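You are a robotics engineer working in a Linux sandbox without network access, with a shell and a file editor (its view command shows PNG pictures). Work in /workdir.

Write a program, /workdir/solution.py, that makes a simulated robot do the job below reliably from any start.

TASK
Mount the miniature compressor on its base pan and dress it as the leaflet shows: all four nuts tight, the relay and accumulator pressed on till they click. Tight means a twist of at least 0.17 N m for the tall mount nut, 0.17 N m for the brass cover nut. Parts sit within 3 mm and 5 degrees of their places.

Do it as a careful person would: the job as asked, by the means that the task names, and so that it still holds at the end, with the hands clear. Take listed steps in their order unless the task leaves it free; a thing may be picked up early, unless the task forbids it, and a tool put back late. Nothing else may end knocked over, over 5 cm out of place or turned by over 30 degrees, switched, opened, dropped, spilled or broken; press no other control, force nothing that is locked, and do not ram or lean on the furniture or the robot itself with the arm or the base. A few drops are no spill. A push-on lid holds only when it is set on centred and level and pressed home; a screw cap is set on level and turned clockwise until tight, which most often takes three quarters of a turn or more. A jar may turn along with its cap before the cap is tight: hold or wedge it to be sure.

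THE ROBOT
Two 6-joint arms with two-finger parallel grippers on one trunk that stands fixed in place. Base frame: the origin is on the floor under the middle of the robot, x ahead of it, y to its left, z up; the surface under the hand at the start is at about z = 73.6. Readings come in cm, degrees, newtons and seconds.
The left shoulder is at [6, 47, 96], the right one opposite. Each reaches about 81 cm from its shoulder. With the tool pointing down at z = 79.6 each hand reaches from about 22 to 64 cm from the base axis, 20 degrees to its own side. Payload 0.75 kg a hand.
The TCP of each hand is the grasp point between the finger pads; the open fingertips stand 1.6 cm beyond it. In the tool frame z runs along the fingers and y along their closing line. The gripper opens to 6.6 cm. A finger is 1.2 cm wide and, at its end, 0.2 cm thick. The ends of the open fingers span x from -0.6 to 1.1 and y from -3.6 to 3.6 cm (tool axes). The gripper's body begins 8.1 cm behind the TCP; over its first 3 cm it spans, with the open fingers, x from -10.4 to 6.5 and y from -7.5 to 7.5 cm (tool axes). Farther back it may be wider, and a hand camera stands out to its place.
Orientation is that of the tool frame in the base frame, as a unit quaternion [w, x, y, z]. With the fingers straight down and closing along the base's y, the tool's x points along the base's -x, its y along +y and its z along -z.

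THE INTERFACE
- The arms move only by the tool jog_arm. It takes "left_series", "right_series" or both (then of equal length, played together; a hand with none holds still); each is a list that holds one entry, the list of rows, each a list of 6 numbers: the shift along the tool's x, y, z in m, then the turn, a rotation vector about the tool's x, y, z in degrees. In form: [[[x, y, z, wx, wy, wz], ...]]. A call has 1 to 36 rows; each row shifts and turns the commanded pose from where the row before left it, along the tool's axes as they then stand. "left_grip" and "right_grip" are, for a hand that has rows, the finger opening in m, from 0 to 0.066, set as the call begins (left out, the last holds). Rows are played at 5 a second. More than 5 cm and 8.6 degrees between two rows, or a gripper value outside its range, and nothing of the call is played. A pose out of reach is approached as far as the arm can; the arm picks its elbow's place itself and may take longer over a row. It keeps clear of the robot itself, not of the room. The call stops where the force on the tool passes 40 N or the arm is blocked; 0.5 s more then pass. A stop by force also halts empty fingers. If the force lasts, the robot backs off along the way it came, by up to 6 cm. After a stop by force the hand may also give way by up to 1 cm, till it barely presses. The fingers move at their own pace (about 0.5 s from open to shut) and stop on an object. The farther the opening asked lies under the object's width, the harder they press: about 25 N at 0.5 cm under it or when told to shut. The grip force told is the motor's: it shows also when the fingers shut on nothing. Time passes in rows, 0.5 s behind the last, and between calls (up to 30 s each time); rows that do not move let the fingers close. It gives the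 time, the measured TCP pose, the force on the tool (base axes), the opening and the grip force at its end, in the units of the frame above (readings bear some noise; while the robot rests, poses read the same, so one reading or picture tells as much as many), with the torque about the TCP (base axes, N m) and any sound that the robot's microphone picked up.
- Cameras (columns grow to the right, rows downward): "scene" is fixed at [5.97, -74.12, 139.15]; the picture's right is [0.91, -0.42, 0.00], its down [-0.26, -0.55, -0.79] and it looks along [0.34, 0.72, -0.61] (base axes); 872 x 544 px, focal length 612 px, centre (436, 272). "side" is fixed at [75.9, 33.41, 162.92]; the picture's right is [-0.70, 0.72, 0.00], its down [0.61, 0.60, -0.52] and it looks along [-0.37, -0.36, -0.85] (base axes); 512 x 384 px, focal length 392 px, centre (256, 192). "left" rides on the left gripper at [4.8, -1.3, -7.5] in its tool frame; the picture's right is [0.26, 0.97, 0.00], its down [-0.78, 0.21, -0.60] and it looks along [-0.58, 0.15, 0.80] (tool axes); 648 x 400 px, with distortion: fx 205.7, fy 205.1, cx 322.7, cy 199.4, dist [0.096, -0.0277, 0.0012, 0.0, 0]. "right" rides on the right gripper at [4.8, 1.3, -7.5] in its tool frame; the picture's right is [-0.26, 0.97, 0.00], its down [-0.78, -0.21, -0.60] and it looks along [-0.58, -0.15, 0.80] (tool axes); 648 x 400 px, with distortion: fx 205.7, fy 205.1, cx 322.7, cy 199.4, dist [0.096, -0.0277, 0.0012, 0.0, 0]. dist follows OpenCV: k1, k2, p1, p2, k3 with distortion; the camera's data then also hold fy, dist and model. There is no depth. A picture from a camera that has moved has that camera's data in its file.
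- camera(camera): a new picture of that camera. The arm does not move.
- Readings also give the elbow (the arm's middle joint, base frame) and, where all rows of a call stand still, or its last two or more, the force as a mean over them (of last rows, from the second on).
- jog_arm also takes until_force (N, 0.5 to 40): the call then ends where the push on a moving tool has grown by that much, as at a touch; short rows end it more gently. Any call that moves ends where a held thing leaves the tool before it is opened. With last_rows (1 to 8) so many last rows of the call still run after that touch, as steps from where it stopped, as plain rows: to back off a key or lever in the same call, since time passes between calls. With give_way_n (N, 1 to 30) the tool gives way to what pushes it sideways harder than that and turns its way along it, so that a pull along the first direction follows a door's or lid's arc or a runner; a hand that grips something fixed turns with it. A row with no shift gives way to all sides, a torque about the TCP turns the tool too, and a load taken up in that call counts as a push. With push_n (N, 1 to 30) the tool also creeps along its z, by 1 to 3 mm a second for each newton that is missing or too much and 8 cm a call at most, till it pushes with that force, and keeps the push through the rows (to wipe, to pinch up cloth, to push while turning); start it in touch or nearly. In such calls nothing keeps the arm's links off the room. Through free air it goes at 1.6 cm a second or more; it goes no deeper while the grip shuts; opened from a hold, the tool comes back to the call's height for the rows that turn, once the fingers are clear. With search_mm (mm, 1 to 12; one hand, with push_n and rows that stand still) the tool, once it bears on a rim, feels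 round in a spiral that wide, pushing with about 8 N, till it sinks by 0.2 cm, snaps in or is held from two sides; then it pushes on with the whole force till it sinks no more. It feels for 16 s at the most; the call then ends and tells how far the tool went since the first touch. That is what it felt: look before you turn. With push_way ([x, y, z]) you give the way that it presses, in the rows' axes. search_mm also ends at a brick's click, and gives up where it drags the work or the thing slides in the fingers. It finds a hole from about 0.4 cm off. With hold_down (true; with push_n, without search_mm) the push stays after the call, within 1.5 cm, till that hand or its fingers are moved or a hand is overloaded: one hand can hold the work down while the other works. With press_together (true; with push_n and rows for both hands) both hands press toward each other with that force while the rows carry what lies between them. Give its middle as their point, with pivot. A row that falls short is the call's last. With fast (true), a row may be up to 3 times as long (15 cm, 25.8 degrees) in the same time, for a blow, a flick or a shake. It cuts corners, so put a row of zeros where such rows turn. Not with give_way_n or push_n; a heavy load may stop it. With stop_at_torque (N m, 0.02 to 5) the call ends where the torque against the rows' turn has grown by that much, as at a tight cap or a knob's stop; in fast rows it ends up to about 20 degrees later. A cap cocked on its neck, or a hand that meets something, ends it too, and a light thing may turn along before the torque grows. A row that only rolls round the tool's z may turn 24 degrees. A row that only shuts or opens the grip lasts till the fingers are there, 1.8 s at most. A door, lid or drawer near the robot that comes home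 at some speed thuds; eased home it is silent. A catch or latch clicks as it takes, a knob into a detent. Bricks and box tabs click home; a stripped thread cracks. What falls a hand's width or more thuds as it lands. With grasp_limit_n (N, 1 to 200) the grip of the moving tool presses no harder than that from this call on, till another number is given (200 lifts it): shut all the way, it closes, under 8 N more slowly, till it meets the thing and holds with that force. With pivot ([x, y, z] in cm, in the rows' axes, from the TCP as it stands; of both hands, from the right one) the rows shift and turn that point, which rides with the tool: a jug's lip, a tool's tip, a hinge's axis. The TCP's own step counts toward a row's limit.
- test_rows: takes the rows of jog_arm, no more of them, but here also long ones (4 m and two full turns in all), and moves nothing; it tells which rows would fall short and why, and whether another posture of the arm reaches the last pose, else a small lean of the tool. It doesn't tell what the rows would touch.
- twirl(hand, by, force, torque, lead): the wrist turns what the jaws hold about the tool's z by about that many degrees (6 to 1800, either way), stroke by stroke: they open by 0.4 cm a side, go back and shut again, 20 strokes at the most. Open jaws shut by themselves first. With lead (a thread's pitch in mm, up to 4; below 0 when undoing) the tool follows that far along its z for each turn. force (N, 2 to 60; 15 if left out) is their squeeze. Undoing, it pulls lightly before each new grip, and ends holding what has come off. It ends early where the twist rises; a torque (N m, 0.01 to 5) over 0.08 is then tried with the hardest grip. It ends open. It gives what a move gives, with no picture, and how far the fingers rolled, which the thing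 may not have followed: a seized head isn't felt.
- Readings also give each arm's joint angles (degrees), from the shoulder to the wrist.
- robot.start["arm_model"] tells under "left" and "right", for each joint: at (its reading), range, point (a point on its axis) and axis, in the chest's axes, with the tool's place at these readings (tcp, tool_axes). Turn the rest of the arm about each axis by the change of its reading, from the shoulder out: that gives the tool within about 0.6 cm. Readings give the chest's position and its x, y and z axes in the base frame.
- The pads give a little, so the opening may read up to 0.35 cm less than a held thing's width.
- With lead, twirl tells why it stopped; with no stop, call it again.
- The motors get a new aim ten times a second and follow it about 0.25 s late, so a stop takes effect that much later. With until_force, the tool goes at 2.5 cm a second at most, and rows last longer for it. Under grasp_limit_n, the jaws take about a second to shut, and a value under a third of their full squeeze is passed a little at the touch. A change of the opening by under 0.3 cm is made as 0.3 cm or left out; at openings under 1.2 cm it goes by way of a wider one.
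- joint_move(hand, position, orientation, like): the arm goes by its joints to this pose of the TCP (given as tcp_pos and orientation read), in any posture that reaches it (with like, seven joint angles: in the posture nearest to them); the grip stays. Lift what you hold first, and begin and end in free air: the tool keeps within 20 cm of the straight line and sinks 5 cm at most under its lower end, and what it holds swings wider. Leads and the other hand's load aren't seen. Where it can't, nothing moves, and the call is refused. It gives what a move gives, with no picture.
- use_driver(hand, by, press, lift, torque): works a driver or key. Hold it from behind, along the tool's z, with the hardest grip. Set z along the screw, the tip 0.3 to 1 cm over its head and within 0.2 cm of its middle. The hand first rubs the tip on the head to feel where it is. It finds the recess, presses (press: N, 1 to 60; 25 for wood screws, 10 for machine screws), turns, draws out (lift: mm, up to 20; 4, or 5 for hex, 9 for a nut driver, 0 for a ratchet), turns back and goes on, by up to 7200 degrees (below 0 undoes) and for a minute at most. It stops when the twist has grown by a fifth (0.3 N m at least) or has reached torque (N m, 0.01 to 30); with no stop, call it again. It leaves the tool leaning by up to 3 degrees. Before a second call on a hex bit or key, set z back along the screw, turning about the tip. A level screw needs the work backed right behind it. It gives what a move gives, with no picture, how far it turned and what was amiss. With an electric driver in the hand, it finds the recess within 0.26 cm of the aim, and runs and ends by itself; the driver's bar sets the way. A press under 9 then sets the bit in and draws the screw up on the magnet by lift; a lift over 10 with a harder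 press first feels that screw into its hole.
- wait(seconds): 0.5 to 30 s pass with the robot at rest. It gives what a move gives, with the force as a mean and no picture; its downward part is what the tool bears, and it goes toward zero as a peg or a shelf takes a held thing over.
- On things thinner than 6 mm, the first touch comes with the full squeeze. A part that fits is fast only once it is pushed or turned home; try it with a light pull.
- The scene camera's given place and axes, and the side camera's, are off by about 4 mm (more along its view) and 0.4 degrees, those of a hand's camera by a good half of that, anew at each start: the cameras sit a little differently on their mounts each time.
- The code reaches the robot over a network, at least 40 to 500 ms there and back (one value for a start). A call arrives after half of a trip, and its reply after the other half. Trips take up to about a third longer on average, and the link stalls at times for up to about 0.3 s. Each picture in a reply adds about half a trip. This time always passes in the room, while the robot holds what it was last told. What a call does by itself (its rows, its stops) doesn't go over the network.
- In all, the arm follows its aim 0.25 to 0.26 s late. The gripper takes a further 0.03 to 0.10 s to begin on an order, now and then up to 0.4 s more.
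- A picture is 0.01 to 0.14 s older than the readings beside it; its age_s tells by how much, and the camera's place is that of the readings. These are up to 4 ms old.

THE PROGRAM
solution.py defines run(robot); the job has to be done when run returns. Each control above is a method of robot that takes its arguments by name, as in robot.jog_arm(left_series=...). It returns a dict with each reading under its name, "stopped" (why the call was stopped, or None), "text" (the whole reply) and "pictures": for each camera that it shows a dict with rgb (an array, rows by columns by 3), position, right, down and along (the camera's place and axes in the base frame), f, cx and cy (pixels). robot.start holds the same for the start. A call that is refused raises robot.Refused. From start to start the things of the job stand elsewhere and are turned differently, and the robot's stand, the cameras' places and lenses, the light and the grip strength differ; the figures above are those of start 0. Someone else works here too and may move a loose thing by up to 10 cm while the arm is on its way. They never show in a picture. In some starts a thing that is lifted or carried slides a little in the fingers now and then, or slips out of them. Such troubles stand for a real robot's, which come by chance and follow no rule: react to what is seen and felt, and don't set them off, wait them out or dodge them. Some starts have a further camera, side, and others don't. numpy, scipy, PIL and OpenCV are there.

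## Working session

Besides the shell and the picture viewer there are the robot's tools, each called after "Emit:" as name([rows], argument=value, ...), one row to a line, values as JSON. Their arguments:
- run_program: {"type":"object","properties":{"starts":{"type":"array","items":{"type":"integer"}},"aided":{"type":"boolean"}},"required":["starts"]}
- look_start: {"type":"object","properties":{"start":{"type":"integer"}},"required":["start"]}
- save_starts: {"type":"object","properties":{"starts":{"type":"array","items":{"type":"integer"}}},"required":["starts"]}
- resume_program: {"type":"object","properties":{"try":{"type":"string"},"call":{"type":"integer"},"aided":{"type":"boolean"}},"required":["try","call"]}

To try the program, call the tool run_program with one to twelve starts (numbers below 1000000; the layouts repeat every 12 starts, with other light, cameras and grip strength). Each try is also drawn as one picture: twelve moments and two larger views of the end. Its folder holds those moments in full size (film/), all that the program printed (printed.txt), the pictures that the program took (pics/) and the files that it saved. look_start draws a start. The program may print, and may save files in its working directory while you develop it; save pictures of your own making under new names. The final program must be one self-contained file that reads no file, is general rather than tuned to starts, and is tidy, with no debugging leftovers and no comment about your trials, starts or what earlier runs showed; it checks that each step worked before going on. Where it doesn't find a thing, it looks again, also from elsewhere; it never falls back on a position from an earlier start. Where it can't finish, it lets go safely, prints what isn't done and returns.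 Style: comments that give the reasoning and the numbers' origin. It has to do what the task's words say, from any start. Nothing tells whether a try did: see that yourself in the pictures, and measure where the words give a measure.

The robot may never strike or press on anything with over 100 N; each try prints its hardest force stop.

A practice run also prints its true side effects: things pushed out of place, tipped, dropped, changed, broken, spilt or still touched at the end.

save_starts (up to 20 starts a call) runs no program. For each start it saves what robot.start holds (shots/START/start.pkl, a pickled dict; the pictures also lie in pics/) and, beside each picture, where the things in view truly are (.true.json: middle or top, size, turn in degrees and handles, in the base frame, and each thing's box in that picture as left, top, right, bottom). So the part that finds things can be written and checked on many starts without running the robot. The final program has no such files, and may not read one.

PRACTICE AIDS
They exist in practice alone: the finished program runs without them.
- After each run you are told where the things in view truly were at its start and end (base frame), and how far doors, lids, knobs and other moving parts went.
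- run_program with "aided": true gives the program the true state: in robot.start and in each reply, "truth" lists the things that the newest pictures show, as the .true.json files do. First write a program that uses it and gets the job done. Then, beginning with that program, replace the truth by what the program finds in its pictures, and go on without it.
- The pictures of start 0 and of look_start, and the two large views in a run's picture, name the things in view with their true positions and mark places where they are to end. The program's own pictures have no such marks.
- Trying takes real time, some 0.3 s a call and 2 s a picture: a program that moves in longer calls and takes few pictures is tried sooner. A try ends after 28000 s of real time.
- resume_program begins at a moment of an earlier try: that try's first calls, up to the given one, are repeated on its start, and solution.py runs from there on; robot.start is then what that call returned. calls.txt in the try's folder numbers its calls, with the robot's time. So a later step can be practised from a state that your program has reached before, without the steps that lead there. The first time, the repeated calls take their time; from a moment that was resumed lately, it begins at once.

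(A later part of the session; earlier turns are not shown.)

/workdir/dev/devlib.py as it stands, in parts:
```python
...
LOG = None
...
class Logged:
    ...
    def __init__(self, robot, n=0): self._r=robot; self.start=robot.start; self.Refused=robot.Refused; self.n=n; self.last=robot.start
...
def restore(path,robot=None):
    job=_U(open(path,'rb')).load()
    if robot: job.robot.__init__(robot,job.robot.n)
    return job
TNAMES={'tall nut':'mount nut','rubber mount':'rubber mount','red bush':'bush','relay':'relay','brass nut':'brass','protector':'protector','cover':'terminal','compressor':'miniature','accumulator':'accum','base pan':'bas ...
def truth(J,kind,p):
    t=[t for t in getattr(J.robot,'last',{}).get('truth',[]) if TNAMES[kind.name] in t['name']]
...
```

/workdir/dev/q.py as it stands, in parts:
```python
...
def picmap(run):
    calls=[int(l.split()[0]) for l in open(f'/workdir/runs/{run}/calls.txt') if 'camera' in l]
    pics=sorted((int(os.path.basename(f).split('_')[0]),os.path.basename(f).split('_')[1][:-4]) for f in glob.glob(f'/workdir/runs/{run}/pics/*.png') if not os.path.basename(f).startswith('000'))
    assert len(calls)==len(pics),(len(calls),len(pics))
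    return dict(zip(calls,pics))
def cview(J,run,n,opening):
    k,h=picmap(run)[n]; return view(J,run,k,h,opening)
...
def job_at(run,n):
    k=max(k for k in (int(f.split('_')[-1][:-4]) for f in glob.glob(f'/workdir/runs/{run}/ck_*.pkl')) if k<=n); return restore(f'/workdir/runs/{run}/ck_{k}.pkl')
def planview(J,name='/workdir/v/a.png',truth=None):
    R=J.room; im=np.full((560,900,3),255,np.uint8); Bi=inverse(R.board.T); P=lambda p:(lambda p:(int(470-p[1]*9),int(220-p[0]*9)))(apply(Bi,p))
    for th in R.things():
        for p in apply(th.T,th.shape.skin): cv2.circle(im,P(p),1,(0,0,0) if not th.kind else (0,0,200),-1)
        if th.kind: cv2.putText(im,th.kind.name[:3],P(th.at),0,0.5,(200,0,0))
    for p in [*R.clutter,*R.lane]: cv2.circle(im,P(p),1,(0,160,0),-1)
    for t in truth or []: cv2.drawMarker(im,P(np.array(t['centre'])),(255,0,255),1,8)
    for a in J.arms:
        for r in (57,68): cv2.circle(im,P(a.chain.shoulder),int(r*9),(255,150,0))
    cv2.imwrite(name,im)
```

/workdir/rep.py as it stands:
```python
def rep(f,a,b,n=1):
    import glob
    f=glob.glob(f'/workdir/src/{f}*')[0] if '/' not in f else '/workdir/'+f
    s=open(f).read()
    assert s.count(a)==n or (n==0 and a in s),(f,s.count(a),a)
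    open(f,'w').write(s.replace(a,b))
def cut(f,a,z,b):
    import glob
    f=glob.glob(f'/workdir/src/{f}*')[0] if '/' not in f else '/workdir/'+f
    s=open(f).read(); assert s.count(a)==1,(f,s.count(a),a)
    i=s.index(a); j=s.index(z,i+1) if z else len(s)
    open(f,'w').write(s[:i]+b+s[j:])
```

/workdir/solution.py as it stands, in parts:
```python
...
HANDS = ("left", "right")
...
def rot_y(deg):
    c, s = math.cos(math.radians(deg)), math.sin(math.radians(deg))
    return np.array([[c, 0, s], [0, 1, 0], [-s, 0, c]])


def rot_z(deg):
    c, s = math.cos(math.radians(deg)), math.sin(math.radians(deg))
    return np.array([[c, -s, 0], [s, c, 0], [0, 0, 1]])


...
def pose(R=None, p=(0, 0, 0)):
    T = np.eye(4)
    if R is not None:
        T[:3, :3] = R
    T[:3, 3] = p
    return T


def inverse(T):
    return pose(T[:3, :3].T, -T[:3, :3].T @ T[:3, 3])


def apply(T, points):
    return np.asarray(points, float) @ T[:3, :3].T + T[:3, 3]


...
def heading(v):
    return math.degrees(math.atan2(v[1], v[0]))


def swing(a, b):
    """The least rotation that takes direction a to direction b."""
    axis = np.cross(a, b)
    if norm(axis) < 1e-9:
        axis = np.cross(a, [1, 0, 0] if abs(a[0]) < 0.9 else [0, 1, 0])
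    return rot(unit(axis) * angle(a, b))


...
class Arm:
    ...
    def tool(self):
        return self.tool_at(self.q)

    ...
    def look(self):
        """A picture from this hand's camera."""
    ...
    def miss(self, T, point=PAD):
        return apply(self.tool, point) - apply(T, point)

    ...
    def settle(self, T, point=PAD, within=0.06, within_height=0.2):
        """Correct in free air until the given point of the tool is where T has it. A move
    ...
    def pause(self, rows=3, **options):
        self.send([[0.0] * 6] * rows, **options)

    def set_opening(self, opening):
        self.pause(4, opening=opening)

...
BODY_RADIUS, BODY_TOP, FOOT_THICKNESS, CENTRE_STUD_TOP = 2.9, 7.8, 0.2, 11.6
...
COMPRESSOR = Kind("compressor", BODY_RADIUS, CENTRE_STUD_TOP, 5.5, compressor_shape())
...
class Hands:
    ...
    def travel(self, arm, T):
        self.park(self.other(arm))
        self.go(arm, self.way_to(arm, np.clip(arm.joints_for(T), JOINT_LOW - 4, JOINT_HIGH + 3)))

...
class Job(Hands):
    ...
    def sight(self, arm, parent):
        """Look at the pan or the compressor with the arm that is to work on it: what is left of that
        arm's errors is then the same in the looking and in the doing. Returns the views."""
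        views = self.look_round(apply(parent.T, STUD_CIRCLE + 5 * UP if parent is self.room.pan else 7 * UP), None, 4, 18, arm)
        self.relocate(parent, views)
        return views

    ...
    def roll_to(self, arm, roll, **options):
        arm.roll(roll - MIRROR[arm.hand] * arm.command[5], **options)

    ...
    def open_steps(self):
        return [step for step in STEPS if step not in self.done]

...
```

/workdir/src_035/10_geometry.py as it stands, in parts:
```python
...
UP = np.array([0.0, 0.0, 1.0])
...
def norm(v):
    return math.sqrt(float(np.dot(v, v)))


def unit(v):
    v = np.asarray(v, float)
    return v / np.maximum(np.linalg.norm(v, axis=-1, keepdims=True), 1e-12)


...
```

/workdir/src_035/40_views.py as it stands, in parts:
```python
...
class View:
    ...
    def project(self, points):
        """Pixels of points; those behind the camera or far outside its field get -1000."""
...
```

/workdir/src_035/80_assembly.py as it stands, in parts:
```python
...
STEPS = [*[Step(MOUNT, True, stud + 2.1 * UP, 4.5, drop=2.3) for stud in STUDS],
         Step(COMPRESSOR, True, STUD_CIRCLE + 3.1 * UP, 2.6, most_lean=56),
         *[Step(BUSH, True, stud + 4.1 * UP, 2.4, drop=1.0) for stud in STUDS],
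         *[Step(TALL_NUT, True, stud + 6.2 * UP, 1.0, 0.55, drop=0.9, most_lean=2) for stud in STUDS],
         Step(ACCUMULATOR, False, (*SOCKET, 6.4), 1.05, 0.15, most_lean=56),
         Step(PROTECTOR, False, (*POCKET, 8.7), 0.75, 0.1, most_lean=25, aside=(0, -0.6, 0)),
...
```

```bash
cd /workdir; W=170 ./lq 035_start54 700 990 | grep -v -E "twist|lower |take miss" | cut -c1-170 | head -120
```

```text
 refit pan [-0.04 0.07 0.05] [0.12 0.07 0.03] 0.64 464 snap87
 refit compressor [-0.02 -0.03 -0.09] [0.2 0.66 0.41] 0.60 846 snap88
 refit red bush [-0.02 0.04 -0. ] [-0.01 -0. 0. ] 0.75 65 snap89
# 714 j r 6 {'grasp_limit_n': 8, 'right_grip': 0.0} 1750.80 [34.98, 0.89, 77.25] F [-1.1, -2.3, 2.0] w 2.17 7.50 
 refit red bush [-0.14 -0.01 0.12] [-0.02 0.05 0. ] 0.64 49 snap90
 hold False [35.08 0.46 77.8 ] 0.97 TRUE [34.9, 0.6, 77.7] y87 t179
 refit red bush [-0.05 -0.01 0.1 ] [-0.17 0.39 0.03] 0.57 50 snap91
 hold False [ 41.76 -17.74 83.59] 0.50 TRUE [41.7, -17.6, 83.6] y77 t180
 refit pan [ 0.01 0.01 -0. ] [0. 0. 0.03] 0.67 91 snap92
 refit compressor [ 0.03 -0.01 -0.09] [0.18 0.34 0.54] 0.65 159 snap93
 above [-0.01 -0.05 2.9 ] TRUE [41.8, -17.6, 82.0] y77 t180
 refit red bush [-0.06 -0.02 0.11] [-0.16 0.79 0.03] 0.59 49 snap94
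 hold False [ 41.78 -17.83 80.82] 0.37 TRUE [41.7, -17.7, 80.8] y77 t180
 lowered [-0.06 -0.05 0.17] [0. 1.2 1.7] TRUE [41.8, -17.6, 79.3] y77 t176
 refit red bush [0.04 0.01 0.02] [ 1.18 -0.96 -0. ] 0.62 47 snap95
MOUNTED red bush [ 41.86 -17.7 79.14] TRUE [41.8, -17.5, 79.1] y77 t180
CHECKPOINT 9 731 cpu 101.26
INSPECT tall nut [35.13 13.97 76.28] [-0.14 -0.21 -0.05] 2.37 0.52 57.62 snap96 TRUE [34.9, 14.1, 76.3] y126 t0
LEG tall nut [35.13 13.97 76.28] left [ 0. 0. -1.] stop [34.91 0.28 76.33] [ 0.01 -0. 1. ] cpu 102.57
 refit tall nut [-0.05 0.05 -0. ] [0. 0.01 0. ] 0.49 66 snap97
# 746 j l 4 {'grasp_limit_n': 200, 'left_grip': 0.0} 1816.60 [35.02, 14.44, 78.17] F [-0.7, 0.6, 3.1] w 2.39 26.00 
 refit tall nut [-0.07 -0.01 0.03] [-0.31 3.03 0.03] 0.55 59 snap98
 hold False [35.08 13.91 78.28] 0.65 TRUE [34.9, 14.0, 78.4] y126 t0
 set down -0.05
INSPECT tall nut [34.99 0.26 76.32] [0.03 0.02 0.03] 2.19 0.51 59.12 snap99 TRUE [34.8, 0.4, 76.3] y122 t0
LEG tall nut [34.99 0.26 76.32] right [ 0. 0. -1.] goal [ 53.83 -14.21 81.27] [-0. -0. 1.] cpu 104.17
 refit pan [0.01 0.02 0.01] [ 0.12 -0.1 0. ] 0.66 388 snap100
 refit red bush [ 0.07 0. -0.01] [-0.08 0.9 0. ] 0.65 77 snap101
 refit tall nut [ 0.02 -0.04 -0. ] [-0.02 -0. 0. ] 0.48 66 snap102
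# 784 j r 4 {'grasp_limit_n': 200, 'right_grip': 0.0} 1914.80 [34.74, 0.44, 78.31] F [-3.6, -5.8, 2.9] w 2.39 25.80 
 refit tall nut [-0.01 -0.01 -0.11] [ 0.13 2.47 -0.02] 0.53 58 snap103
 hold False [35.05 0.2 78.15] 0.49 TRUE [34.8, 0.3, 78.2] y122 t0
 refit tall nut [ 0.01 -0. 0.02] [-0.01 2.91 0. ] 0.50 59 snap104
 hold False [ 54.01 -14.37 84.23] 0.43 TRUE [54.0, -14.1, 84.4] y-112 t0
 refit pan [ 0.03 -0.02 -0. ] [-0. 0. -0.06] 0.55 73 snap105
 refit red bush [ 0.06 -0.05 0.01] [-0. -0.21 0. ] 0.68 36 snap106
 above [0.08 0.03 1.58] TRUE [53.8, -14.0, 82.9] y-112 t0
 lowered [-0.12 0.01 0.67] [-2.8 -2.1 5.5] TRUE [53.8, -14.0, 81.8] y-100 t0
# 805 j r 26 {'grasp_limit_n': 15} 1953.70 [53.7, -13.99, 83.91] F [-3.1, -1.8, -3.3] w 2.36 15.90 
 turned [-0.06 -0.13 0.63] [-1.5 -2.3 -3.8] [ 0.21 -0.05 0.02] TRUE [53.8, -14.0, 81.7] y-48 t0
# 807 j r 3 {'grasp_limit_n': 3} 1956.80 [53.7, -14.0, 83.91] F [1.0, 0.5, -3.0] w 2.42 3.80 
# 808 j r 6 1960.00 [53.76, -14.05, 86.08] F [5.2, 3.1, -0.8] w 0.00 7.80 stopped in row 6 (right hand): the held thing left the tool; the commanded pose is now the measu
 pulled [-0.12 0.12 2.9 ] [-5.3 -3.4 -2.1] 0.00 TRUE [53.8, -14.0, 81.7] y-51 t0
 refit tall nut [ 0.02 -0.02 0.19] [-0.03 0.01 -0. ] 0.49 134 snap107
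 centre [ 0.02 -0.02 0.47] TRUE [53.8, -14.0, 81.7] y-51 t0
 stroke 0 [-0.02 0.09 0.33] [-3.7 -2.2 0.5] TRUE [53.8, -14.0, 81.7] y-51 t0
# 822 j r 6 {'grasp_limit_n': 11, 'right_grip': 0.0} 1987.00 [53.79, -13.91, 83.5] F [0.4, 0.0, 1.1] w 2.45 10.10 
# 823 j r 14 {'grasp_limit_n': 11, 'stop_at_torque': 0.07} 1991.10 [53.76, -13.9, 83.39] F [-0.8, -2.0, 0.4] w 2.45 10.40 
 ran 159.43 [-0.05 -0.04 0.04] 2.45 False [0.01 0.01 0.21]
 stroke 1 [-0.05 0.04 0.01] [-4. -2. -0.6] TRUE [53.8, -14.0, 81.7] y-10 t0
# 827 j r 6 {'grasp_limit_n': 11, 'right_grip': 0.0} 2001.10 [53.7, -13.93, 83.28] F [-7.5, -4.8, 0.4] w 2.42 10.10 
# 828 j r 14 {'grasp_limit_n': 11, 'stop_at_torque': 0.07} 2007.20 [53.72, -13.96, 83.3] F [-3.3, -2.9, -0.1] w 2.39 8.70 
 ran 159.29 [-0.01 -0.03 0.03] 2.39 False [-0.03 -0.05 0.12]
 stroke 2 [-0.04 0.04 0.24] [-3. -1. 0.1] TRUE [53.8, -14.0, 81.6] y39 t0
# 834 j r 6 {'grasp_limit_n': 11, 'right_grip': 0.0} 2020.00 [53.72, -13.91, 83.41] F [-6.1, -4.3, -0.5] w 2.45 9.90 
# 835 j r 14 {'grasp_limit_n': 11, 'stop_at_torque': 0.07} 2025.70 [53.75, -13.94, 83.37] F [-1.4, -1.6, 0.1] w 2.45 10.00 
 ran 159.28 [-0.02 0.07 0. ] 2.45 False [ 0. -0.03 0.19]
 stroke 3 [-0.01 -0.02 -0.28] [ 3.2 2.7 -0.6] TRUE [53.8, -14.0, 81.5] y80 t0
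# 840 j r 6 {'grasp_limit_n': 11, 'right_grip': 0.0} 2036.80 [53.71, -13.9, 82.87] F [7.1, 4.2, 0.2] w 2.42 9.90 
# 841 j r 14 {'grasp_limit_n': 11, 'stop_at_torque': 0.07} 2042.80 [53.7, -13.96, 83.04] F [-3.2, -1.8, -0.3] w 2.39 10.30 
 ran 159.50 [-0.03 -0.16 0. ] 2.39 False [-0.05 -0.05 -0.14]
 stroke 4 [-0.1 -0.08 0.04] [5.3 4.4 0.1] TRUE [53.7, -14.0, 81.4] y129 t0
# 847 j r 6 {'grasp_limit_n': 11, 'right_grip': 0.0} 2055.00 [53.63, -13.95, 83.22] F [0.5, 1.1, 0.5] w 2.45 9.70 
# 848 j r 27 {'grasp_limit_n': 11, 'stop_at_torque': 0.07} 2064.90 [53.8, -14.01, 83.24] F [8.1, 5.4, 2.8] w 2.39 9.80 
 ran 159.27 [0.03 0.13 0.01] 2.39 False [ 0.05 -0.1 0.06]
 stroke 5 [-0.06 -0.11 0.04] [ 2.5 1.7 -0.2] TRUE [53.8, -14.1, 81.3] y-171 t0
# 852 j r 6 {'grasp_limit_n': 11, 'right_grip': 0.0} 2075.60 [53.7, -14.04, 83.22] F [0.8, 1.1, 0.1] w 2.45 9.60 
# 853 j r 27 {'grasp_limit_n': 11, 'stop_at_torque': 0.07} 2083.80 [53.8, -14.03, 83.25] F [4.2, 4.3, 1.6] w 2.45 10.30 stopped in row 25 (right hand): the torque grew by
 ran 119.75 [ 0.03 -0.12 0. ] 2.42 True [ 0.03 -0.13 0.09]
 refit tall nut [ 0.04 -0.1 -0.29] [-0.01 -0. -0. ] 0.51 132 snap108
 centre [ 0.04 -0.1 -0.02] TRUE [53.8, -14.1, 81.2] y-92 t0
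 stroke 6 [0.14 0.08 0.38] [4.8 3.2 1.4] TRUE [53.8, -14.1, 81.2] y-92 t0
# 866 j r 4 {'grasp_limit_n': 200, 'right_grip': 0.0} 2103.60 [53.97, -13.98, 83.54] F [3.3, 1.9, 0.7] w 2.33 25.90 
 refit tall nut [ 0.01 -0.04 -0.01] [-0.94 -2.17 -0. ] 0.63 66 snap109
MOUNTED tall nut [ 53.89 -14.33 81.27] TRUE [53.8, -14.1, 81.2] y-106 t0
CHECKPOINT 10 884 cpu 105.56
INSPECT tall nut [64.78 14. 75.36] [ 0.07 -0.03 -0.01] 87.09 0.38 28.66 snap110 TRUE [64.5, 14.3, 75.3] y87 t90
NO LEG tall nut [64.78 14. 75.36]
LEG tall nut [61.86 19.39 76.39] left [-0.34 0. -0.94] stop [34.91 0.28 76.33] [ 0.01 -0. 1. ] cpu 118.18
INSPECT tall nut [61.9 19.36 76.36] [ 0.04 -0.04 -0.03] 1.02 0.50 54.77 snap111 TRUE [61.6, 19.6, 76.3] y70 t0
LEG tall nut [61.9 19.36 76.36] left [-0.34 0. -0.94] stop [34.91 0.28 76.33] [ 0.01 -0. 1. ] cpu 120.24
 refit tall nut [-0.05 -0.02 -0. ] [-0. -0. 0.] 0.47 75 snap112
# 913 j l 4 {'grasp_limit_n': 200, 'left_grip': 0.0} 2219.00 [61.6, 19.79, 78.22] F [-3.1, 2.5, 3.0] w 2.39 26.10 
 refit tall nut [-0.04 -0. 0.01] [-0.15 1.03 0.06] 0.49 66 snap113
 hold False [61.63 19.48 78.56] 1.09 TRUE [61.4, 19.8, 78.5] y70 t1
 set down 0.02
INSPECT tall nut [64.77 13.97 75.35] [-0. -0.03 -0.01] 86.99 0.39 30.84 snap114 TRUE [64.5, 14.3, 75.3] y87 t90
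LEG tall nut [64.77 13.97 75.35] left [0.87 0. 0.5 ] stop [35.97 13.73 76.31] [ 0.76 0.65 -0. ] cpu 127.73
 refit tall nut [0.01 0.01 0. ] [-0. 0. 0.34] 0.37 81 snap115
# 939 j l 4 {'grasp_limit_n': 200, 'left_grip': 0.0} 2284.40 [64.64, 14.4, 76.18] F [-5.8, 4.3, 2.4] w 2.36 26.10 
 refit tall nut [-0.04 -0.01 0.01] [-0.19 1.62 0.34] 0.63 51 snap116
 hold False [64.66 14.07 77.91] 87.65 TRUE [64.4, 14.4, 77.8] y90 t87
 set down 0.21
INSPECT tall nut [36. 13.82 76.26] [ 0.01 -0.02 -0.25] 89.26 0.36 24.89 snap117 TRUE [35.8, 14.0, 76.2] y131 t90
LEG tall nut [36. 13.82 76.26] left [-0.77 0. -0.64] stop [34.55 -4.21 76.32] [ 0.01 -0. 1. ] cpu 129.75
 refit tall nut [-0.04 -0.05 0. ] [ 0.01 -0.01 0.34] 0.41 85 snap118
# 965 j l 4 {'grasp_limit_n': 200, 'left_grip': 0.0} 2342.80 [37.01, 15.13, 76.94] F [-2.2, 1.3, 3.0] w 2.36 26.40 
 refit tall nut [-0.01 -0.01 0. ] [ 0.35 -1.21 -0.41] 0.54 75 snap119
 hold False [35.82 13.68 78.27] 89.79 TRUE [35.7, 13.9, 78.3] y130 t90
 set down 0.01
INSPECT tall nut [34.43 -4.31 76.3 ] [-0.12 0.08 -0.04] 3.57 0.49 52.48 snap120 TRUE [34.3, -4.2, 76.3] y131 t0
LEG tall nut [34.43 -4.31 76.3 ] right [ 0. 0. -1.] goal [44.88 -5.71 81.25] [-0. -0. 1.] cpu 131.94
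```

```bash
cd /workdir/dev; cat > tmpb.py <<'E'
from q import *
run='035_start54'; J=job_at(run,900); pm=picmap(run)
c=np.array([46.8,-12.4,79.5]); ims=[]
for n in sorted(pm):
    if 725<n<995:
        v=cview(J,run,n,6.6); p=v.project(c[None])[0]; d=c-v.eye
        if d@v.T[:3,2] if hasattr(v,'T') else True:
            if 30<p[0]<620 and 20<p[1]<380 and norm(d)<45:
                z=unit(d); x=unit(np.cross(z,UP+[1e-3,0,0])); y=np.cross(z,x); a=np.linspace(-12,12,260); X,Y=np.meshgrid(a,a)
                im=cv2.remap(v.rgb,v.project(c+X[...,None]*x+Y[...,None]*y).astype(np.float32),None,cv2.INTER_CUBIC)[...,::-1].copy()
                cv2.putText(im,str(n),(5,20),0,0.7,(0,255,255),2); ims.append(im)
print(len(ims))
while len(ims)%7: ims.append(ims[0]*0)
cv2.imwrite('/workdir/v/a.png',np.vstack([np.hstack(ims[i:i+7]) for i in range(0,len(ims),7)]))
E
python3 tmpb.py
```

```text
25
```

View /workdir/v/a.png

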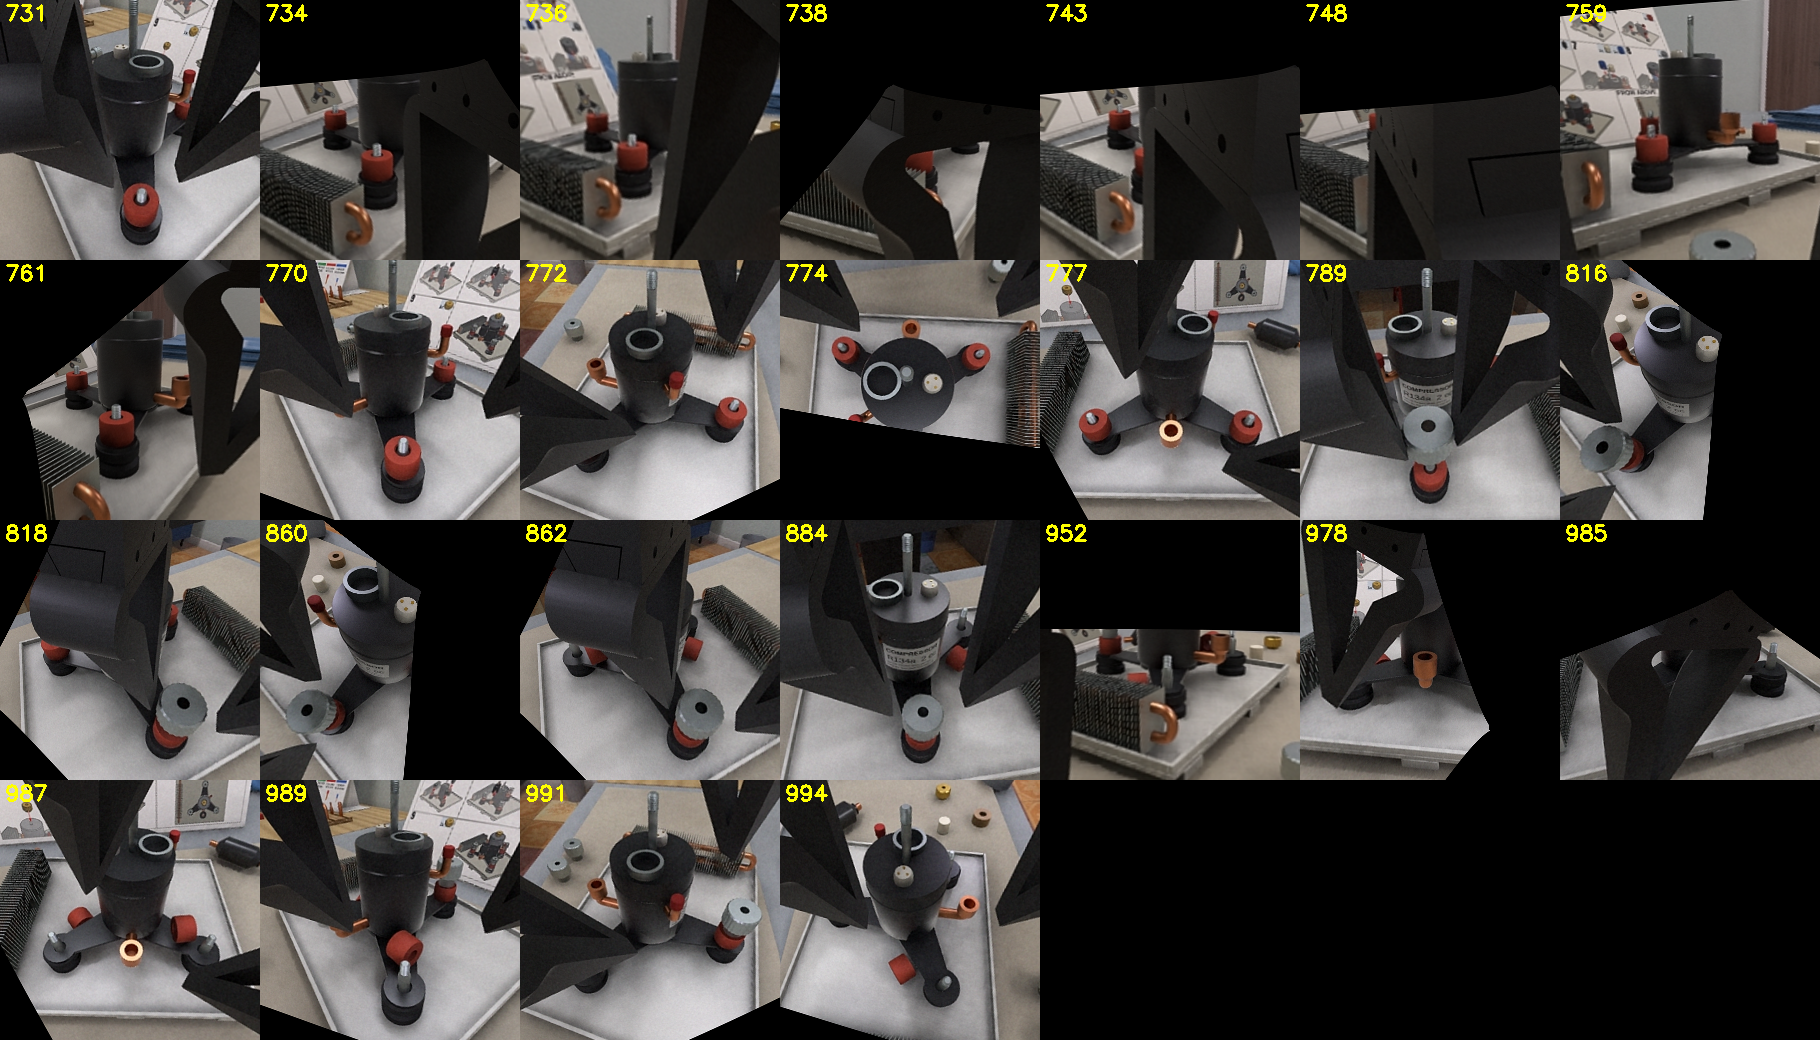

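```bash
cd /workdir; cat src/20_gripper.py; ./lg 035_start54 818 860 | cut -c1-150; grep -h "stroke" runs/034_start45/log.txt | cut -c1-110 | head -24
```

```text
# ---------------------------------------------------------------------------------------------
# Convex bodies, and the gripper as a set of them.
# ---------------------------------------------------------------------------------------------

class Solid:
    """A convex body: its corners, and its faces as rows (outward normal, offset)."""

    def __init__(self, corners, faces=None):
        self.corners = np.asarray(corners, float)
        if faces is None:
            faces = np.unique(spatial.ConvexHull(self.corners).equations.round(4), axis=0)
        self.faces = faces

    def middle(self):
        return self.corners.mean(0)

    def radius(self):
        return np.linalg.norm(self.corners - self.middle, axis=1).max()

    def at(self, T):
        return Solid(apply(T, self.corners), self.faces @ inverse(T))


def slab(xs, ys, zs):
    return list(itertools.product(xs, ys, zs))


def ring(radius, z, count=12, centre=(0, 0)):
    a = np.arange(count) * (2 * math.pi / count)
    return np.column_stack([centre[0] + radius * np.cos(a), centre[1] + radius * np.sin(a), np.full(count, z)])


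def stacked(solids):
    """The faces of several solids in one array, and the row at which each solid begins."""
    return np.vstack([s.faces for s in solids]), np.cumsum([0] + [len(s.faces) for s in solids[:-1]])


def distances(solids, points):
    """For each solid, about how far the nearest of the points is from it."""
    faces, firsts = stacked(solids)
    return np.maximum.reduceat(faces[:, :3] @ points.T + faces[:, 3:], firsts).min(1, initial=20)


FULLY_OPEN = 6.6
FINGERTIP = 1.6
PAD = np.array([0.32, 0.0, 1.15])    # where the fingers take hold, in the tool frame


@functools.lru_cache(maxsize=None)
def gripper_solids(opening_mm):
    """The gripper in the tool frame, fingers first. The sizes are the robot's data, filled in
    from pictures of one hand taken by the other."""
    solids = []
    for side in (-1, 1):
        def across(*ys):
            return [side * (opening_mm / 20 + y) for y in ys]
        solids.append(Solid(slab((-0.2, 0.85), across(0, 0.2), [FINGERTIP])
                            + slab((-2.75, 2.85), across(0.5, 3.05), (-4.8, -7.3))))
    solids.append(Solid(slab((-4.0, 3.3), (-7.5, 7.5), (-7.3, -11))))      # slide
    solids.append(Solid(slab((3.3, 6.5), (-2.3, 2.3), (-7.1, -10))))       # hand camera
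    solids.append(Solid(slab((-12.0, -4.0), (-2.4, 2.4), (-9.6, -15))))    # bracket opposite it
    solids.append(Solid(np.vstack([ring(4.2, -10, 8), ring(4.2, -23, 8)])))  # wrist
    return solids


def gripper(opening):
    return gripper_solids(round(10 * opening))


# 819 j r 4 1980.60 [53.89, -13.73, 84.8] F [-4.5, -2.0, -0.8] w 3.29 0.10 
# 820 j r 7 1982.90 [53.7, -13.84, 83.17] F [0.1, -0.7, 2.4] w 3.29 0.10 
# 821 j r 4 1984.50 [53.73, -13.82, 83.51] F [-3.7, -2.2, 0.5] w 3.29 0.00 
 stroke 0 [-0.02 0.09 0.33] [-3.7 -2.2 0.5] TRUE [53.8, -14.0, 81.7] y-51 t0
# 822 j r 6 {'grasp_limit_n': 11, 'right_grip': 0.0} 1987.00 [53.79, -13.91, 83.5] F [0.4, 0.0, 1.1] w 2.45 10.10 
# 823 j r 14 {'grasp_limit_n': 11, 'stop_at_torque': 0.07} 1991.10 [53.76, -13.9, 83.39] F [-0.8, -2.0, 0.4] w 2.45 10.40 
 ran 159.43 [-0.05 -0.04 0.04] 2.45 False [0.01 0.01 0.21]
# 824 j r 4 {'right_grip': 0.033} 1992.90 [53.77, -13.9, 83.39] F [0.3, 0.3, 0.6] w 3.35 0.10 
# 825 j r 14 1996.80 [53.74, -13.85, 83.19] F [0.9, -0.5, -0.3] w 3.35 0.00 
# 826 j r 4 1998.50 [53.7, -13.87, 83.19] F [-4.0, -2.0, -0.6] w 3.35 0.00 
 stroke 1 [-0.05 0.04 0.01] [-4. -2. -0.6] TRUE [53.8, -14.0, 81.7] y-10 t0
# 827 j r 6 {'grasp_limit_n': 11, 'right_grip': 0.0} 2001.10 [53.7, -13.93, 83.28] F [-7.5, -4.8, 0.4] w 2.42 10.10 
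# 828 j r 14 {'grasp_limit_n': 11, 'stop_at_torque': 0.07} 2007.20 [53.72, -13.96, 83.3] F [-3.3, -2.9, -0.1] w 2.39 8.70 
 ran 159.29 [-0.01 -0.03 0.03] 2.39 False [-0.03 -0.05 0.12]
# 829 j r 4 {'right_grip': 0.033} 2009.90 [53.73, -13.95, 83.3] F [3.0, 2.0, 0.5] w 3.29 0.10 
# 830 j r 14 2013.50 [53.76, -13.75, 83.42] F [-1.2, -1.4, 0.8] w 3.29 0.10 
# 831 j r 1 2014.70 [53.76, -13.75, 83.42] F [3.8, 3.2, 0.7] w 3.29 0.00 
# 832 j r 1 2015.70 [53.76, -13.83, 83.42] F [2.5, 1.5, -0.4] w 3.29 0.10 
# 833 j r 4 2017.40 [53.71, -13.87, 83.42] F [-3.0, -1.0, 0.1] w 3.29 0.10 
 stroke 2 [-0.04 0.04 0.24] [-3. -1. 0.1] TRUE [53.8, -14.0, 81.6] y39 t0
# 834 j r 6 {'grasp_limit_n': 11, 'right_grip': 0.0} 2020.00 [53.72, -13.91, 83.41] F [-6.1, -4.3, -0.5] w 2.45 9.90 
# 835 j r 14 {'grasp_limit_n': 11, 'stop_at_torque': 0.07} 2025.70 [53.75, -13.94, 83.37] F [-1.4, -1.6, 0.1] w 2.45 10.00 
 ran 159.28 [-0.02 0.07 0. ] 2.45 False [ 0. -0.03 0.19]
# 836 j r 4 {'right_grip': 0.033} 2027.50 [53.77, -13.93, 83.42] F [-5.5, -4.0, -0.8] w 3.35 0.10 
# 837 j r 14 2031.20 [53.81, -13.88, 83.47] F [1.0, 1.6, 0.4] w 3.35 0.00 
# 838 j r 3 2032.70 [53.66, -13.95, 83.06] F [5.9, 4.1, -1.4] w 3.35 0.20 
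# 839 j r 4 2034.30 [53.74, -13.93, 82.9] F [3.2, 2.7, -0.6] w 3.35 0.10 
 stroke 3 [-0.01 -0.02 -0.28] [ 3.2 2.7 -0.6] TRUE [53.8, -14.0, 81.5] y80 t0
# 840 j r 6 {'grasp_limit_n': 11, 'right_grip': 0.0} 2036.80 [53.71, -13.9, 82.87] F [7.1, 4.2, 0.2] w 2.42 9.90 
# 841 j r 14 {'grasp_limit_n': 11, 'stop_at_torque': 0.07} 2042.80 [53.7, -13.96, 83.04] F [-3.2, -1.8, -0.3] w 2.39 10.30 
 ran 159.50 [-0.03 -0.16 0. ] 2.39 False [-0.05 -0.05 -0.14]
# 842 j r 4 {'right_grip': 0.033} 2044.70 [53.72, -14.0, 83.04] F [-2.7, -1.9, -1.0] w 3.29 0.10 
# 843 j r 14 2048.40 [53.63, -14.02, 82.93] F [-1.4, -1.6, -0.4] w 3.29 0.10 
# 844 j r 3 2049.80 [53.88, -13.85, 83.28] F [-0.4, -0.6, -2.5] w 3.29 0.00 
# 845 j r 1 2050.90 [53.84, -13.91, 83.33] F [9.7, 6.4, -0.8] w 3.29 0.10 
# 846 j r 4 2052.60 [53.65, -13.99, 83.22] F [5.3, 4.4, 0.1] w 3.29 0.10 
 stroke 4 [-0.1 -0.08 0.04] [5.3 4.4 0.1] TRUE [53.7, -14.0, 81.4] y129 t0
# 847 j r 6 {'grasp_limit_n': 11, 'right_grip': 0.0} 2055.00 [53.63, -13.95, 83.22] F [0.5, 1.1, 0.5] w 2.45 9.70 
# 848 j r 27 {'grasp_limit_n': 11, 'stop_at_torque': 0.07} 2064.90 [53.8, -14.01, 83.24] F [8.1, 5.4, 2.8] w 2.39 9.80 
 ran 159.27 [0.03 0.13 0.01] 2.39 False [ 0.05 -0.1 0.06]
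# 849 j r 4 {'right_grip': 0.033} 2067.60 [53.81, -14.0, 83.24] F [3.4, 2.9, 0.6] w 3.29 0.10 
# 850 j r 14 2071.20 [53.69, -14.01, 83.23] F [5.7, 4.3, -0.7] w 3.29 0.10 
# 851 j r 4 2072.90 [53.69, -14.02, 83.22] F [2.5, 1.7, -0.2] w 3.29 0.00 
 stroke 5 [-0.06 -0.11 0.04] [ 2.5 1.7 -0.2] TRUE [53.8, -14.1, 81.3] y-171 t0
# 852 j r 6 {'grasp_limit_n': 11, 'right_grip': 0.0} 2075.60 [53.7, -14.04, 83.22] F [0.8, 1.1, 0.1] w 2.45 9.60 
# 853 j r 27 {'grasp_limit_n': 11, 'stop_at_torque': 0.07} 2083.80 [53.8, -14.03, 83.25] F [4.2, 4.3, 1.6] w 2.45 10.30 stopped in row 25 (right hand)
# 854 joint_move r 0 2084.90 [53.78, -14.04, 83.27] F [-4.5, -2.8, -0.4] w 2.42 10.20 
 ran 119.75 [ 0.03 -0.12 0. ] 2.42 True [ 0.03 -0.13 0.09]
# 855 j r 4 {'right_grip': 0.033} 2086.70 [53.76, -14.05, 83.27] F [4.1, 2.9, 0.7] w 3.32 0.10 
# 856 j r 5 2088.60 [53.63, -14.08, 84.14] F [10.0, 6.2, -0.5] w 3.32 0.00 
# 857 j r 1 2089.80 [53.8, -13.98, 84.43] F [4.5, 4.0, -0.2] w 3.32 0.00 
# 858 j r 4 2091.40 [53.77, -14.01, 84.51] F [-5.7, -4.5, -1.1] w 3.32 0.20 
# 859 j r 2 2092.80 [53.8, -13.95, 84.65] F [2.8, 2.3, 0.1] w 3.32 0.10 
  stroke 0 [ 0.05  0.06 -0.04] [ 7.7  7.4 -0.8] TRUE [44.4, -3.3, 80.9] y-153 t0
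  stroke 1 [ 0.02 -0.03  0.39] [-7.2 -6.8  0. ] TRUE [44.4, -3.5, 80.8] y-111 t0
  stroke 2 [0.01 0.06 0.21] [-0.8 -0.3  0.1] TRUE [44.4, -3.5, 80.7] y-62 t0
  stroke 3 [-0.02  0.02  0.23] [-3.8 -5.1 -0.8] TRUE [44.4, -3.5, 80.6] y-20 t0
  stroke 4 [-0.1  -0.11 -0.68] [ 4.9  5.6 -1.8] TRUE [44.4, -3.5, 80.5] y27 t0
  stroke 5 [ 0.01 -0.07 -0.25] [ 6.1  6.5 -0.3] TRUE [44.4, -3.5, 80.4] y77 t0
  stroke 6 [-0.06 -0.04 -0.35] [ 6.1  8.2 -1. ] TRUE [44.4, -3.5, 80.4] y162 t0
  stroke 0 [-0.02  0.05 -0.05] [-0.7  0.9 -1. ] TRUE [33.0, 1.6, 80.9] y176 t0
  stroke 1 [0.1  0.01 0.06] [ 1.  -1.6 -0.6] TRUE [33.0, 1.6, 80.8] y-141 t0
  stroke 2 [0.09 0.04 0.02] [-0.3  1.  -1. ] TRUE [33.0, 1.6, 80.7] y-99 t0
  stroke 3 [ 0.06  0.09 -0.02] [ 0.6  0.5 -0.8] TRUE [33.0, 1.6, 80.6] y-51 t0
  stroke 4 [-0.01 -0.02 -0.  ] [ 1.7 -2.6 -1.1] TRUE [33.0, 1.6, 80.5] y-10 t0
  stroke 5 [ 0.07 -0.02  0.02] [ 0.4  0.3 -0.7] TRUE [33.0, 1.6, 80.4] y38 t0
  stroke 6 [ 0.05 -0.06  0.01] [ 1.8 -3.3 -0.8] TRUE [33.0, 1.6, 80.4] y130 t0
  stroke 0 [-0.1  -0.16 -0.18] [-1.3 -0.1 -1.3] TRUE [34.3, -10.8, 80.9] y0 t0
  stroke 1 [ 0.01 -0.   -0.12] [ 1.   2.  -1.2] TRUE [34.3, -10.8, 80.8] y40 t0
  stroke 2 [-0.07  0.07 -0.1 ] [ 0.6  1.3 -0.6] TRUE [34.3, -10.8, 80.7] y91 t0
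  stroke 3 [-0.06 -0.03 -0.12] [-0.7 -1.1 -1.7] TRUE [34.3, -10.8, 80.6] y132 t0
  stroke 4 [-0.02 -0.04 -0.09] [-0.5 -1.4 -0.9] TRUE [34.3, -10.8, 80.5] y-179 t0
  stroke 5 [-0.02  0.07 -0.11] [ 1.7  2.5 -1.9] TRUE [34.3, -10.8, 80.4] y-138 t0
  stroke 6 [-0.04 -0.15 -0.04] [-0.8 -1.8 -0.2] TRUE [34.3, -10.8, 80.4] y-21 t0
  stroke 0 [-0.06  0.05  0.11] [-2.3 -3.9 -0.4] TRUE [37.2, -4.3, 89.3] y93 t0
  stroke 1 [-0.08  0.03 -0.09] [-1.9 -1.7 -1.7] TRUE [37.2, -4.3, 89.2] y134 t0
  stroke 2 [ 0.09 -0.03 -0.11] [ 1.3  1.9 -0.3] TRUE [37.2, -4.3, 89.1] y-177 t0
```

```bash
cd /workdir; cat mx; ls dev; cat > dev/x_clear.py <<'E'
def run(robot):
    global LOG; LOG=open('log.txt','w')
    job=restore('/workdir/runs/035_start54/ck_731.pkl',robot); arm=job.arms[HANDS.index('right')]; R=job.room
    step=job.open_steps()[0]; job.sight(arm,R.pan)
    seat=R.pan.T@step.seat; o=np.zeros(3)
    def aim(rise):
        Q=arm.tool[:3,:3]; return pose(swing(Q[:,2],-seat[:3,2])@Q,seat[:3,3]+(1.9+rise)*UP)
    job.travel(arm,pose(rot_z(heading(seat[:3,3]-arm.chain.shoulder))@rot_y(180),aim(3)[:3,3])); arm.set_opening(2.4); job.robot.camera(camera='scene')
    comp=next(p for p in R.parts if p.kind is COMPRESSOR); top=apply(comp.T,CENTRE_STUD_TOP*UP)
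    def tr():
        t=[t for t in job.robot.last['truth'] if 'miniature' in t['name']][0]; return np.array([*t['centre'],t['yaw'],t['tilt']])
    arm.pause(2); t0=tr(); sign=1; hits=0
    job.roll_to(arm,-160)
    for rise in (0.5,0.3,0.15,0,-0.15,-0.3,-0.45,-0.6,-0.8):
        arm.settle(aim(rise),o,0.1,0.07)
        for r in range(-150,161,10):
            job.roll_to(arm,sign*r); d=tr()-t0
            if np.abs(d).max()>0.05 or r%80==0: print(rise,sign*r,'miss',arm.miss(aim(0),o),'stud',apply(inverse(arm.tool),top),'d',d,arm.force,arm.moment)
            if np.abs(d[:3]).max()>0.15: hits+=1; arm.look(); job.robot.camera(camera='scene')
        sign=-sign
        if hits>3: break
E
cat src/*.py dev/devlib.py dev/x_clear.py > solution.py
```

```text
#!/bin/bash
# mx FILE: build an experiment
cd /workdir; cat src/*.py dev/devlib.py $1 > solution.py; python3 -c "import solution"
acc.py
ba2.py
ba3.py
bp0.pkl
bp1.pkl
bp10.pkl
bp11.pkl
bp2.pkl
bp3.pkl
bp4.pkl
bp5.pkl
bp6.pkl
bp7.pkl
bp8.pkl
bp9.pkl
carve.py
close0.pkl
dd.py
devlib.py
dry.py
e1.py
e10.py
e11.py
e12.py
e13.py
e2.py
e3.py
e4.py
e5.py
e6.py
e7.py
e8.py
e9.py
env.py
ff
fitkin.py
kin.py
lag.npy
lag.py
lay.py
main.py
meas.py
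occ.npy
plot.py
poses.py
q.py
room0.pkl
room1.pkl
room10.pkl
room11.pkl
room2.pkl
room3.pkl
room4.pkl
room5.pkl
room6.pkl
room7.pkl
room8.pkl
room9.pkl
sfm.py
snap
st.py
st2.py
stiff.py
t1.py
t10.py
t11.py
t12.py
t2.py
t3.py
t4.py
t5.py
t6.py
t7.py
t8.py
t9.py
tb.py
tf.py
tips.py
tips2.py
tl.py
tmpb.py
x1.py
xlib.py
```

Emit:
resume_program(try="035_start54", call=731, aided=true)

```text
start 54: the program ran to its end; ended at 1894 s after 107 calls; force stops 0; side effects: mini compressor is still touched; picture: runs/036_start54/film.png
truly, at the start (base frame, cm): miniature compressor middle [49.3, -35.7, 80.9], turned -94.0 degrees; black rubber mount middle [32.8, 26.3, 75.5], turned -141.0 degrees; red rubber bush middle [48.6, 26.6, 75.3], turned 175.0 degrees; black rubber mount middle [32.3, 20.5, 75.5], turned 32.0 degrees; red rubber bush middle [38.2, 20.5, 75.8], turned 135.0 degrees; black rubber mount middle [55.9, 6.9, 75.9], turned 140.0 degrees; red rubber bush middle [54.4, 19.1, 75.8], turned 150.0 degrees; overload protector middle [45.6, -23.9, 76.0], turned -148.0 degrees; round terminal cover middle [27.9, -39.4, 76.3], turned -97.0 degrees; tall mount nut middle [64.5, 14.3, 75.3], turned 87.0 degrees; tall mount nut middle [61.7, 19.6, 76.3], turned 70.0 degrees; tall mount nut middle [34.9, 14.1, 76.3], turned 126.0 degrees; suction accumulator middle [34.3, -24.9, 76.6], turned 68.0 degrees; blue start relay middle [38.6, -3.6, 76.1], turned -3.0 degrees; brass cover nut middle [38.6, -35.3, 75.8], turned -24.0 degrees; base pan middle [50.0, -9.7, 77.9], turned -94.0 degrees
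truly, at the end (base frame, cm): miniature compressor middle [49.3, -11.7, 83.9], turned -98.0 degrees; black rubber mount middle [43.5, -17.3, 77.1], turned 38.0 degrees; red rubber bush middle [43.5, -17.3, 79.1], turned 80.0 degrees; black rubber mount middle [45.2, -4.9, 77.1], turned -142.0 degrees; red rubber bush middle [46.4, -7.6, 79.1], turned -163.0 degrees; black rubber mount middle [55.2, -12.6, 77.1], turned 113.0 degrees; red rubber bush middle [55.1, -12.6, 79.1], turned -130.0 degrees; overload protector middle [40.3, -27.0, 76.0], turned 176.0 degrees; round terminal cover middle [27.9, -39.4, 76.3], turned -96.0 degrees; tall mount nut middle [64.5, 14.3, 75.3], turned 87.0 degrees; tall mount nut middle [61.8, 19.8, 76.3], turned 70.0 degrees; tall mount nut middle [35.0, 14.2, 76.3], turned 126.0 degrees; suction accumulator middle [55.3, -29.4, 76.6], turned 130.0 degrees; blue start relay middle [54.2, -44.5, 76.1], turned -48.0 degrees; brass cover nut middle [38.8, -35.2, 75.8], turned -24.0 degrees; base pan middle [49.2, -10.3, 77.9], turned -98.0 degrees
0 miss [ 0.17 -1.64  0.58] stud [ -1.01   7.95 -10.04] d [-0.2  0.1  0.   0.   0. ] [-6.1 -6.5  8.3] [ 0.24 -0.05  0.32]
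0.5 -30 miss [-0.09 -1.59  0.57] stud [  0.31   7.79 -10.01] d [-0.1  0.1  0.   0.   0. ] [-7.3 -5.3  3.7] [0.17 0.33 0.38]
0.5 -20 miss [-0.12 -1.69  0.52] stud [  0.96   7.78 -10.05] d [-0.2  0.2  0.   0.   0. ] [ -9.1 -10.   12.5] [1.04 0.41 1.11]
0.5 -10 miss [-0.22 -1.63  0.57] stud [  2.86   7.17 -10.  ] d [0.1 0.4 0.  1.  0. ] [-17.1 -12.6  10.3] [ 0.14 -0.2   0.49]
0.5 0 miss [-0.43 -1.67  0.6 ] stud [ 3.54  6.7  -9.96] d [0.1 0.4 0.  2.  0. ] [-9.6 -9.1 13.9] [0.16 0.77 0.89]
0.5 10 miss [ 0.16 -1.8   0.75] stud [ 5.29  6.1  -9.86] d [0.7 0.8 0.  4.  0. ] [-8.7 -7.1  4.2] [0.3  0.23 0.44]
0.5 20 miss [ 0.05 -1.97  0.76] stud [ 6.05  5.38 -9.83] d [0.8 0.8 0.  4.  0. ] [-13.4 -14.    6.9] [0.64 0.01 0.74]
0.5 30 miss [-0.27 -1.82  0.79] stud [ 6.77  3.82 -9.77] d [0.8 0.8 0.  4.  0. ] [-12.3 -10.7  14.4] [ 0.23 -0.1   0.45]
0.5 40 miss [-0.56 -1.63  0.75] stud [ 7.04  2.51 -9.79] d [0.9 0.8 0.  4.  0. ] [-19.7 -14.4  16. ] [ 0.34 -0.42  0.44]
0.5 50 miss [-0.03 -1.61  0.81] stud [ 7.74  0.87 -9.83] d [1.1 0.9 0.  5.  0. ] [-9.2 -6.7 -0.2] [-0.05  0.07  0.1 ]
0.5 60 miss [-0.15 -1.44  0.81] stud [ 7.62 -0.47 -9.81] d [1.1 1.  0.  5.  0. ] [-14.  -10.5   8.4] [ 0.18 -0.27  0.24]
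0.5 70 miss [-0.24 -1.37  0.87] stud [ 7.37 -1.67 -9.72] d [1.1 1.  0.  5.  0. ] [-17.1 -13.1   5.4] [ 0.2  -0.12  0.37]
0.5 80 miss [-0.07 -1.57  0.89] stud [ 7.37 -2.61 -9.69] d [1.1 1.  0.  5.  0. ] [-16.  -14.    6.5] [0.55 0.05 0.78]
0.5 90 miss [ 0.67 -1.88  0.88] stud [ 7.09 -4.59 -9.84] d [1.1 1.  0.  5.  0. ] [-6.8 -8.1  0. ] [ 0.17 -0.02  0.18]
0.5 100 miss [ 1.14 -2.25  0.86] stud [ 6.7  -5.98 -9.9 ] d [1.1 1.  0.  5.  0. ] [ 5.  -1.7  1.3] [0.18 0.26 0.16]
0.5 110 miss [ 0.7  -1.56  0.82] stud [ 4.78 -6.81 -9.92] d [1.1 1.  0.  5.  0. ] [3.9 1.  0.7] [-0.04  0.14  0.03]
0.5 120 miss [ 0.65 -1.53  0.8 ] stud [ 3.51 -7.46 -9.95] d [1.1 1.  0.  5.  0. ] [-2.  -3.3 -0.5] [ 0.18 -0.1   0.07]
0.5 130 miss [ 0.49 -1.33  0.81] stud [ 2.   -7.83 -9.89] d [1.1 1.  0.  5.  0. ] [2.4 1.  0.9] [-0.01  0.05  0.01]
0.5 140 miss [ 0.51 -1.48  0.87] stud [ 0.88 -8.13 -9.82] d [1.1 1.  0.  5.  0. ] [-8.5 -8.8 -0.5] [ 0.35 -0.21  0.24]
0.5 150 miss [ 0.86 -1.79  0.89] stud [-0.65 -8.55 -9.84] d [1.2 1.  0.  5.  0. ] [-0.3 -2.5  0.7] [0.17 0.1  0.06]
0.5 160 miss [ 0.92 -1.89  1.03] stud [-2.01 -8.39 -9.73] d [1.2 1.  0.  5.  0. ] [ 2.1 -2.5  0.5] [0.03 0.16 0.13]
```

```bash
cd /workdir; cat > /tmp/e.py <<'E'
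from rep import *
rep('dev/devlib.py','''    if robot: job.robot.__init__(robot,job.robot.n)
''','''    if robot: job.robot.__init__(robot,job.robot.n)
    same=lambda s:next(t for t in STEPS if t.kind is s.kind and norm(t.seat[:3,3]-s.seat[:3,3])<0.3)
    if hasattr(job,'done'): job.done={same(s) for s in job.done}; job.placed={same(s):v for s,v in job.placed.items()}
''')
E
PYTHONPATH=. python3 /tmp/e.py; ./mx dev/x_clear.py
```

```text
(no output)
```

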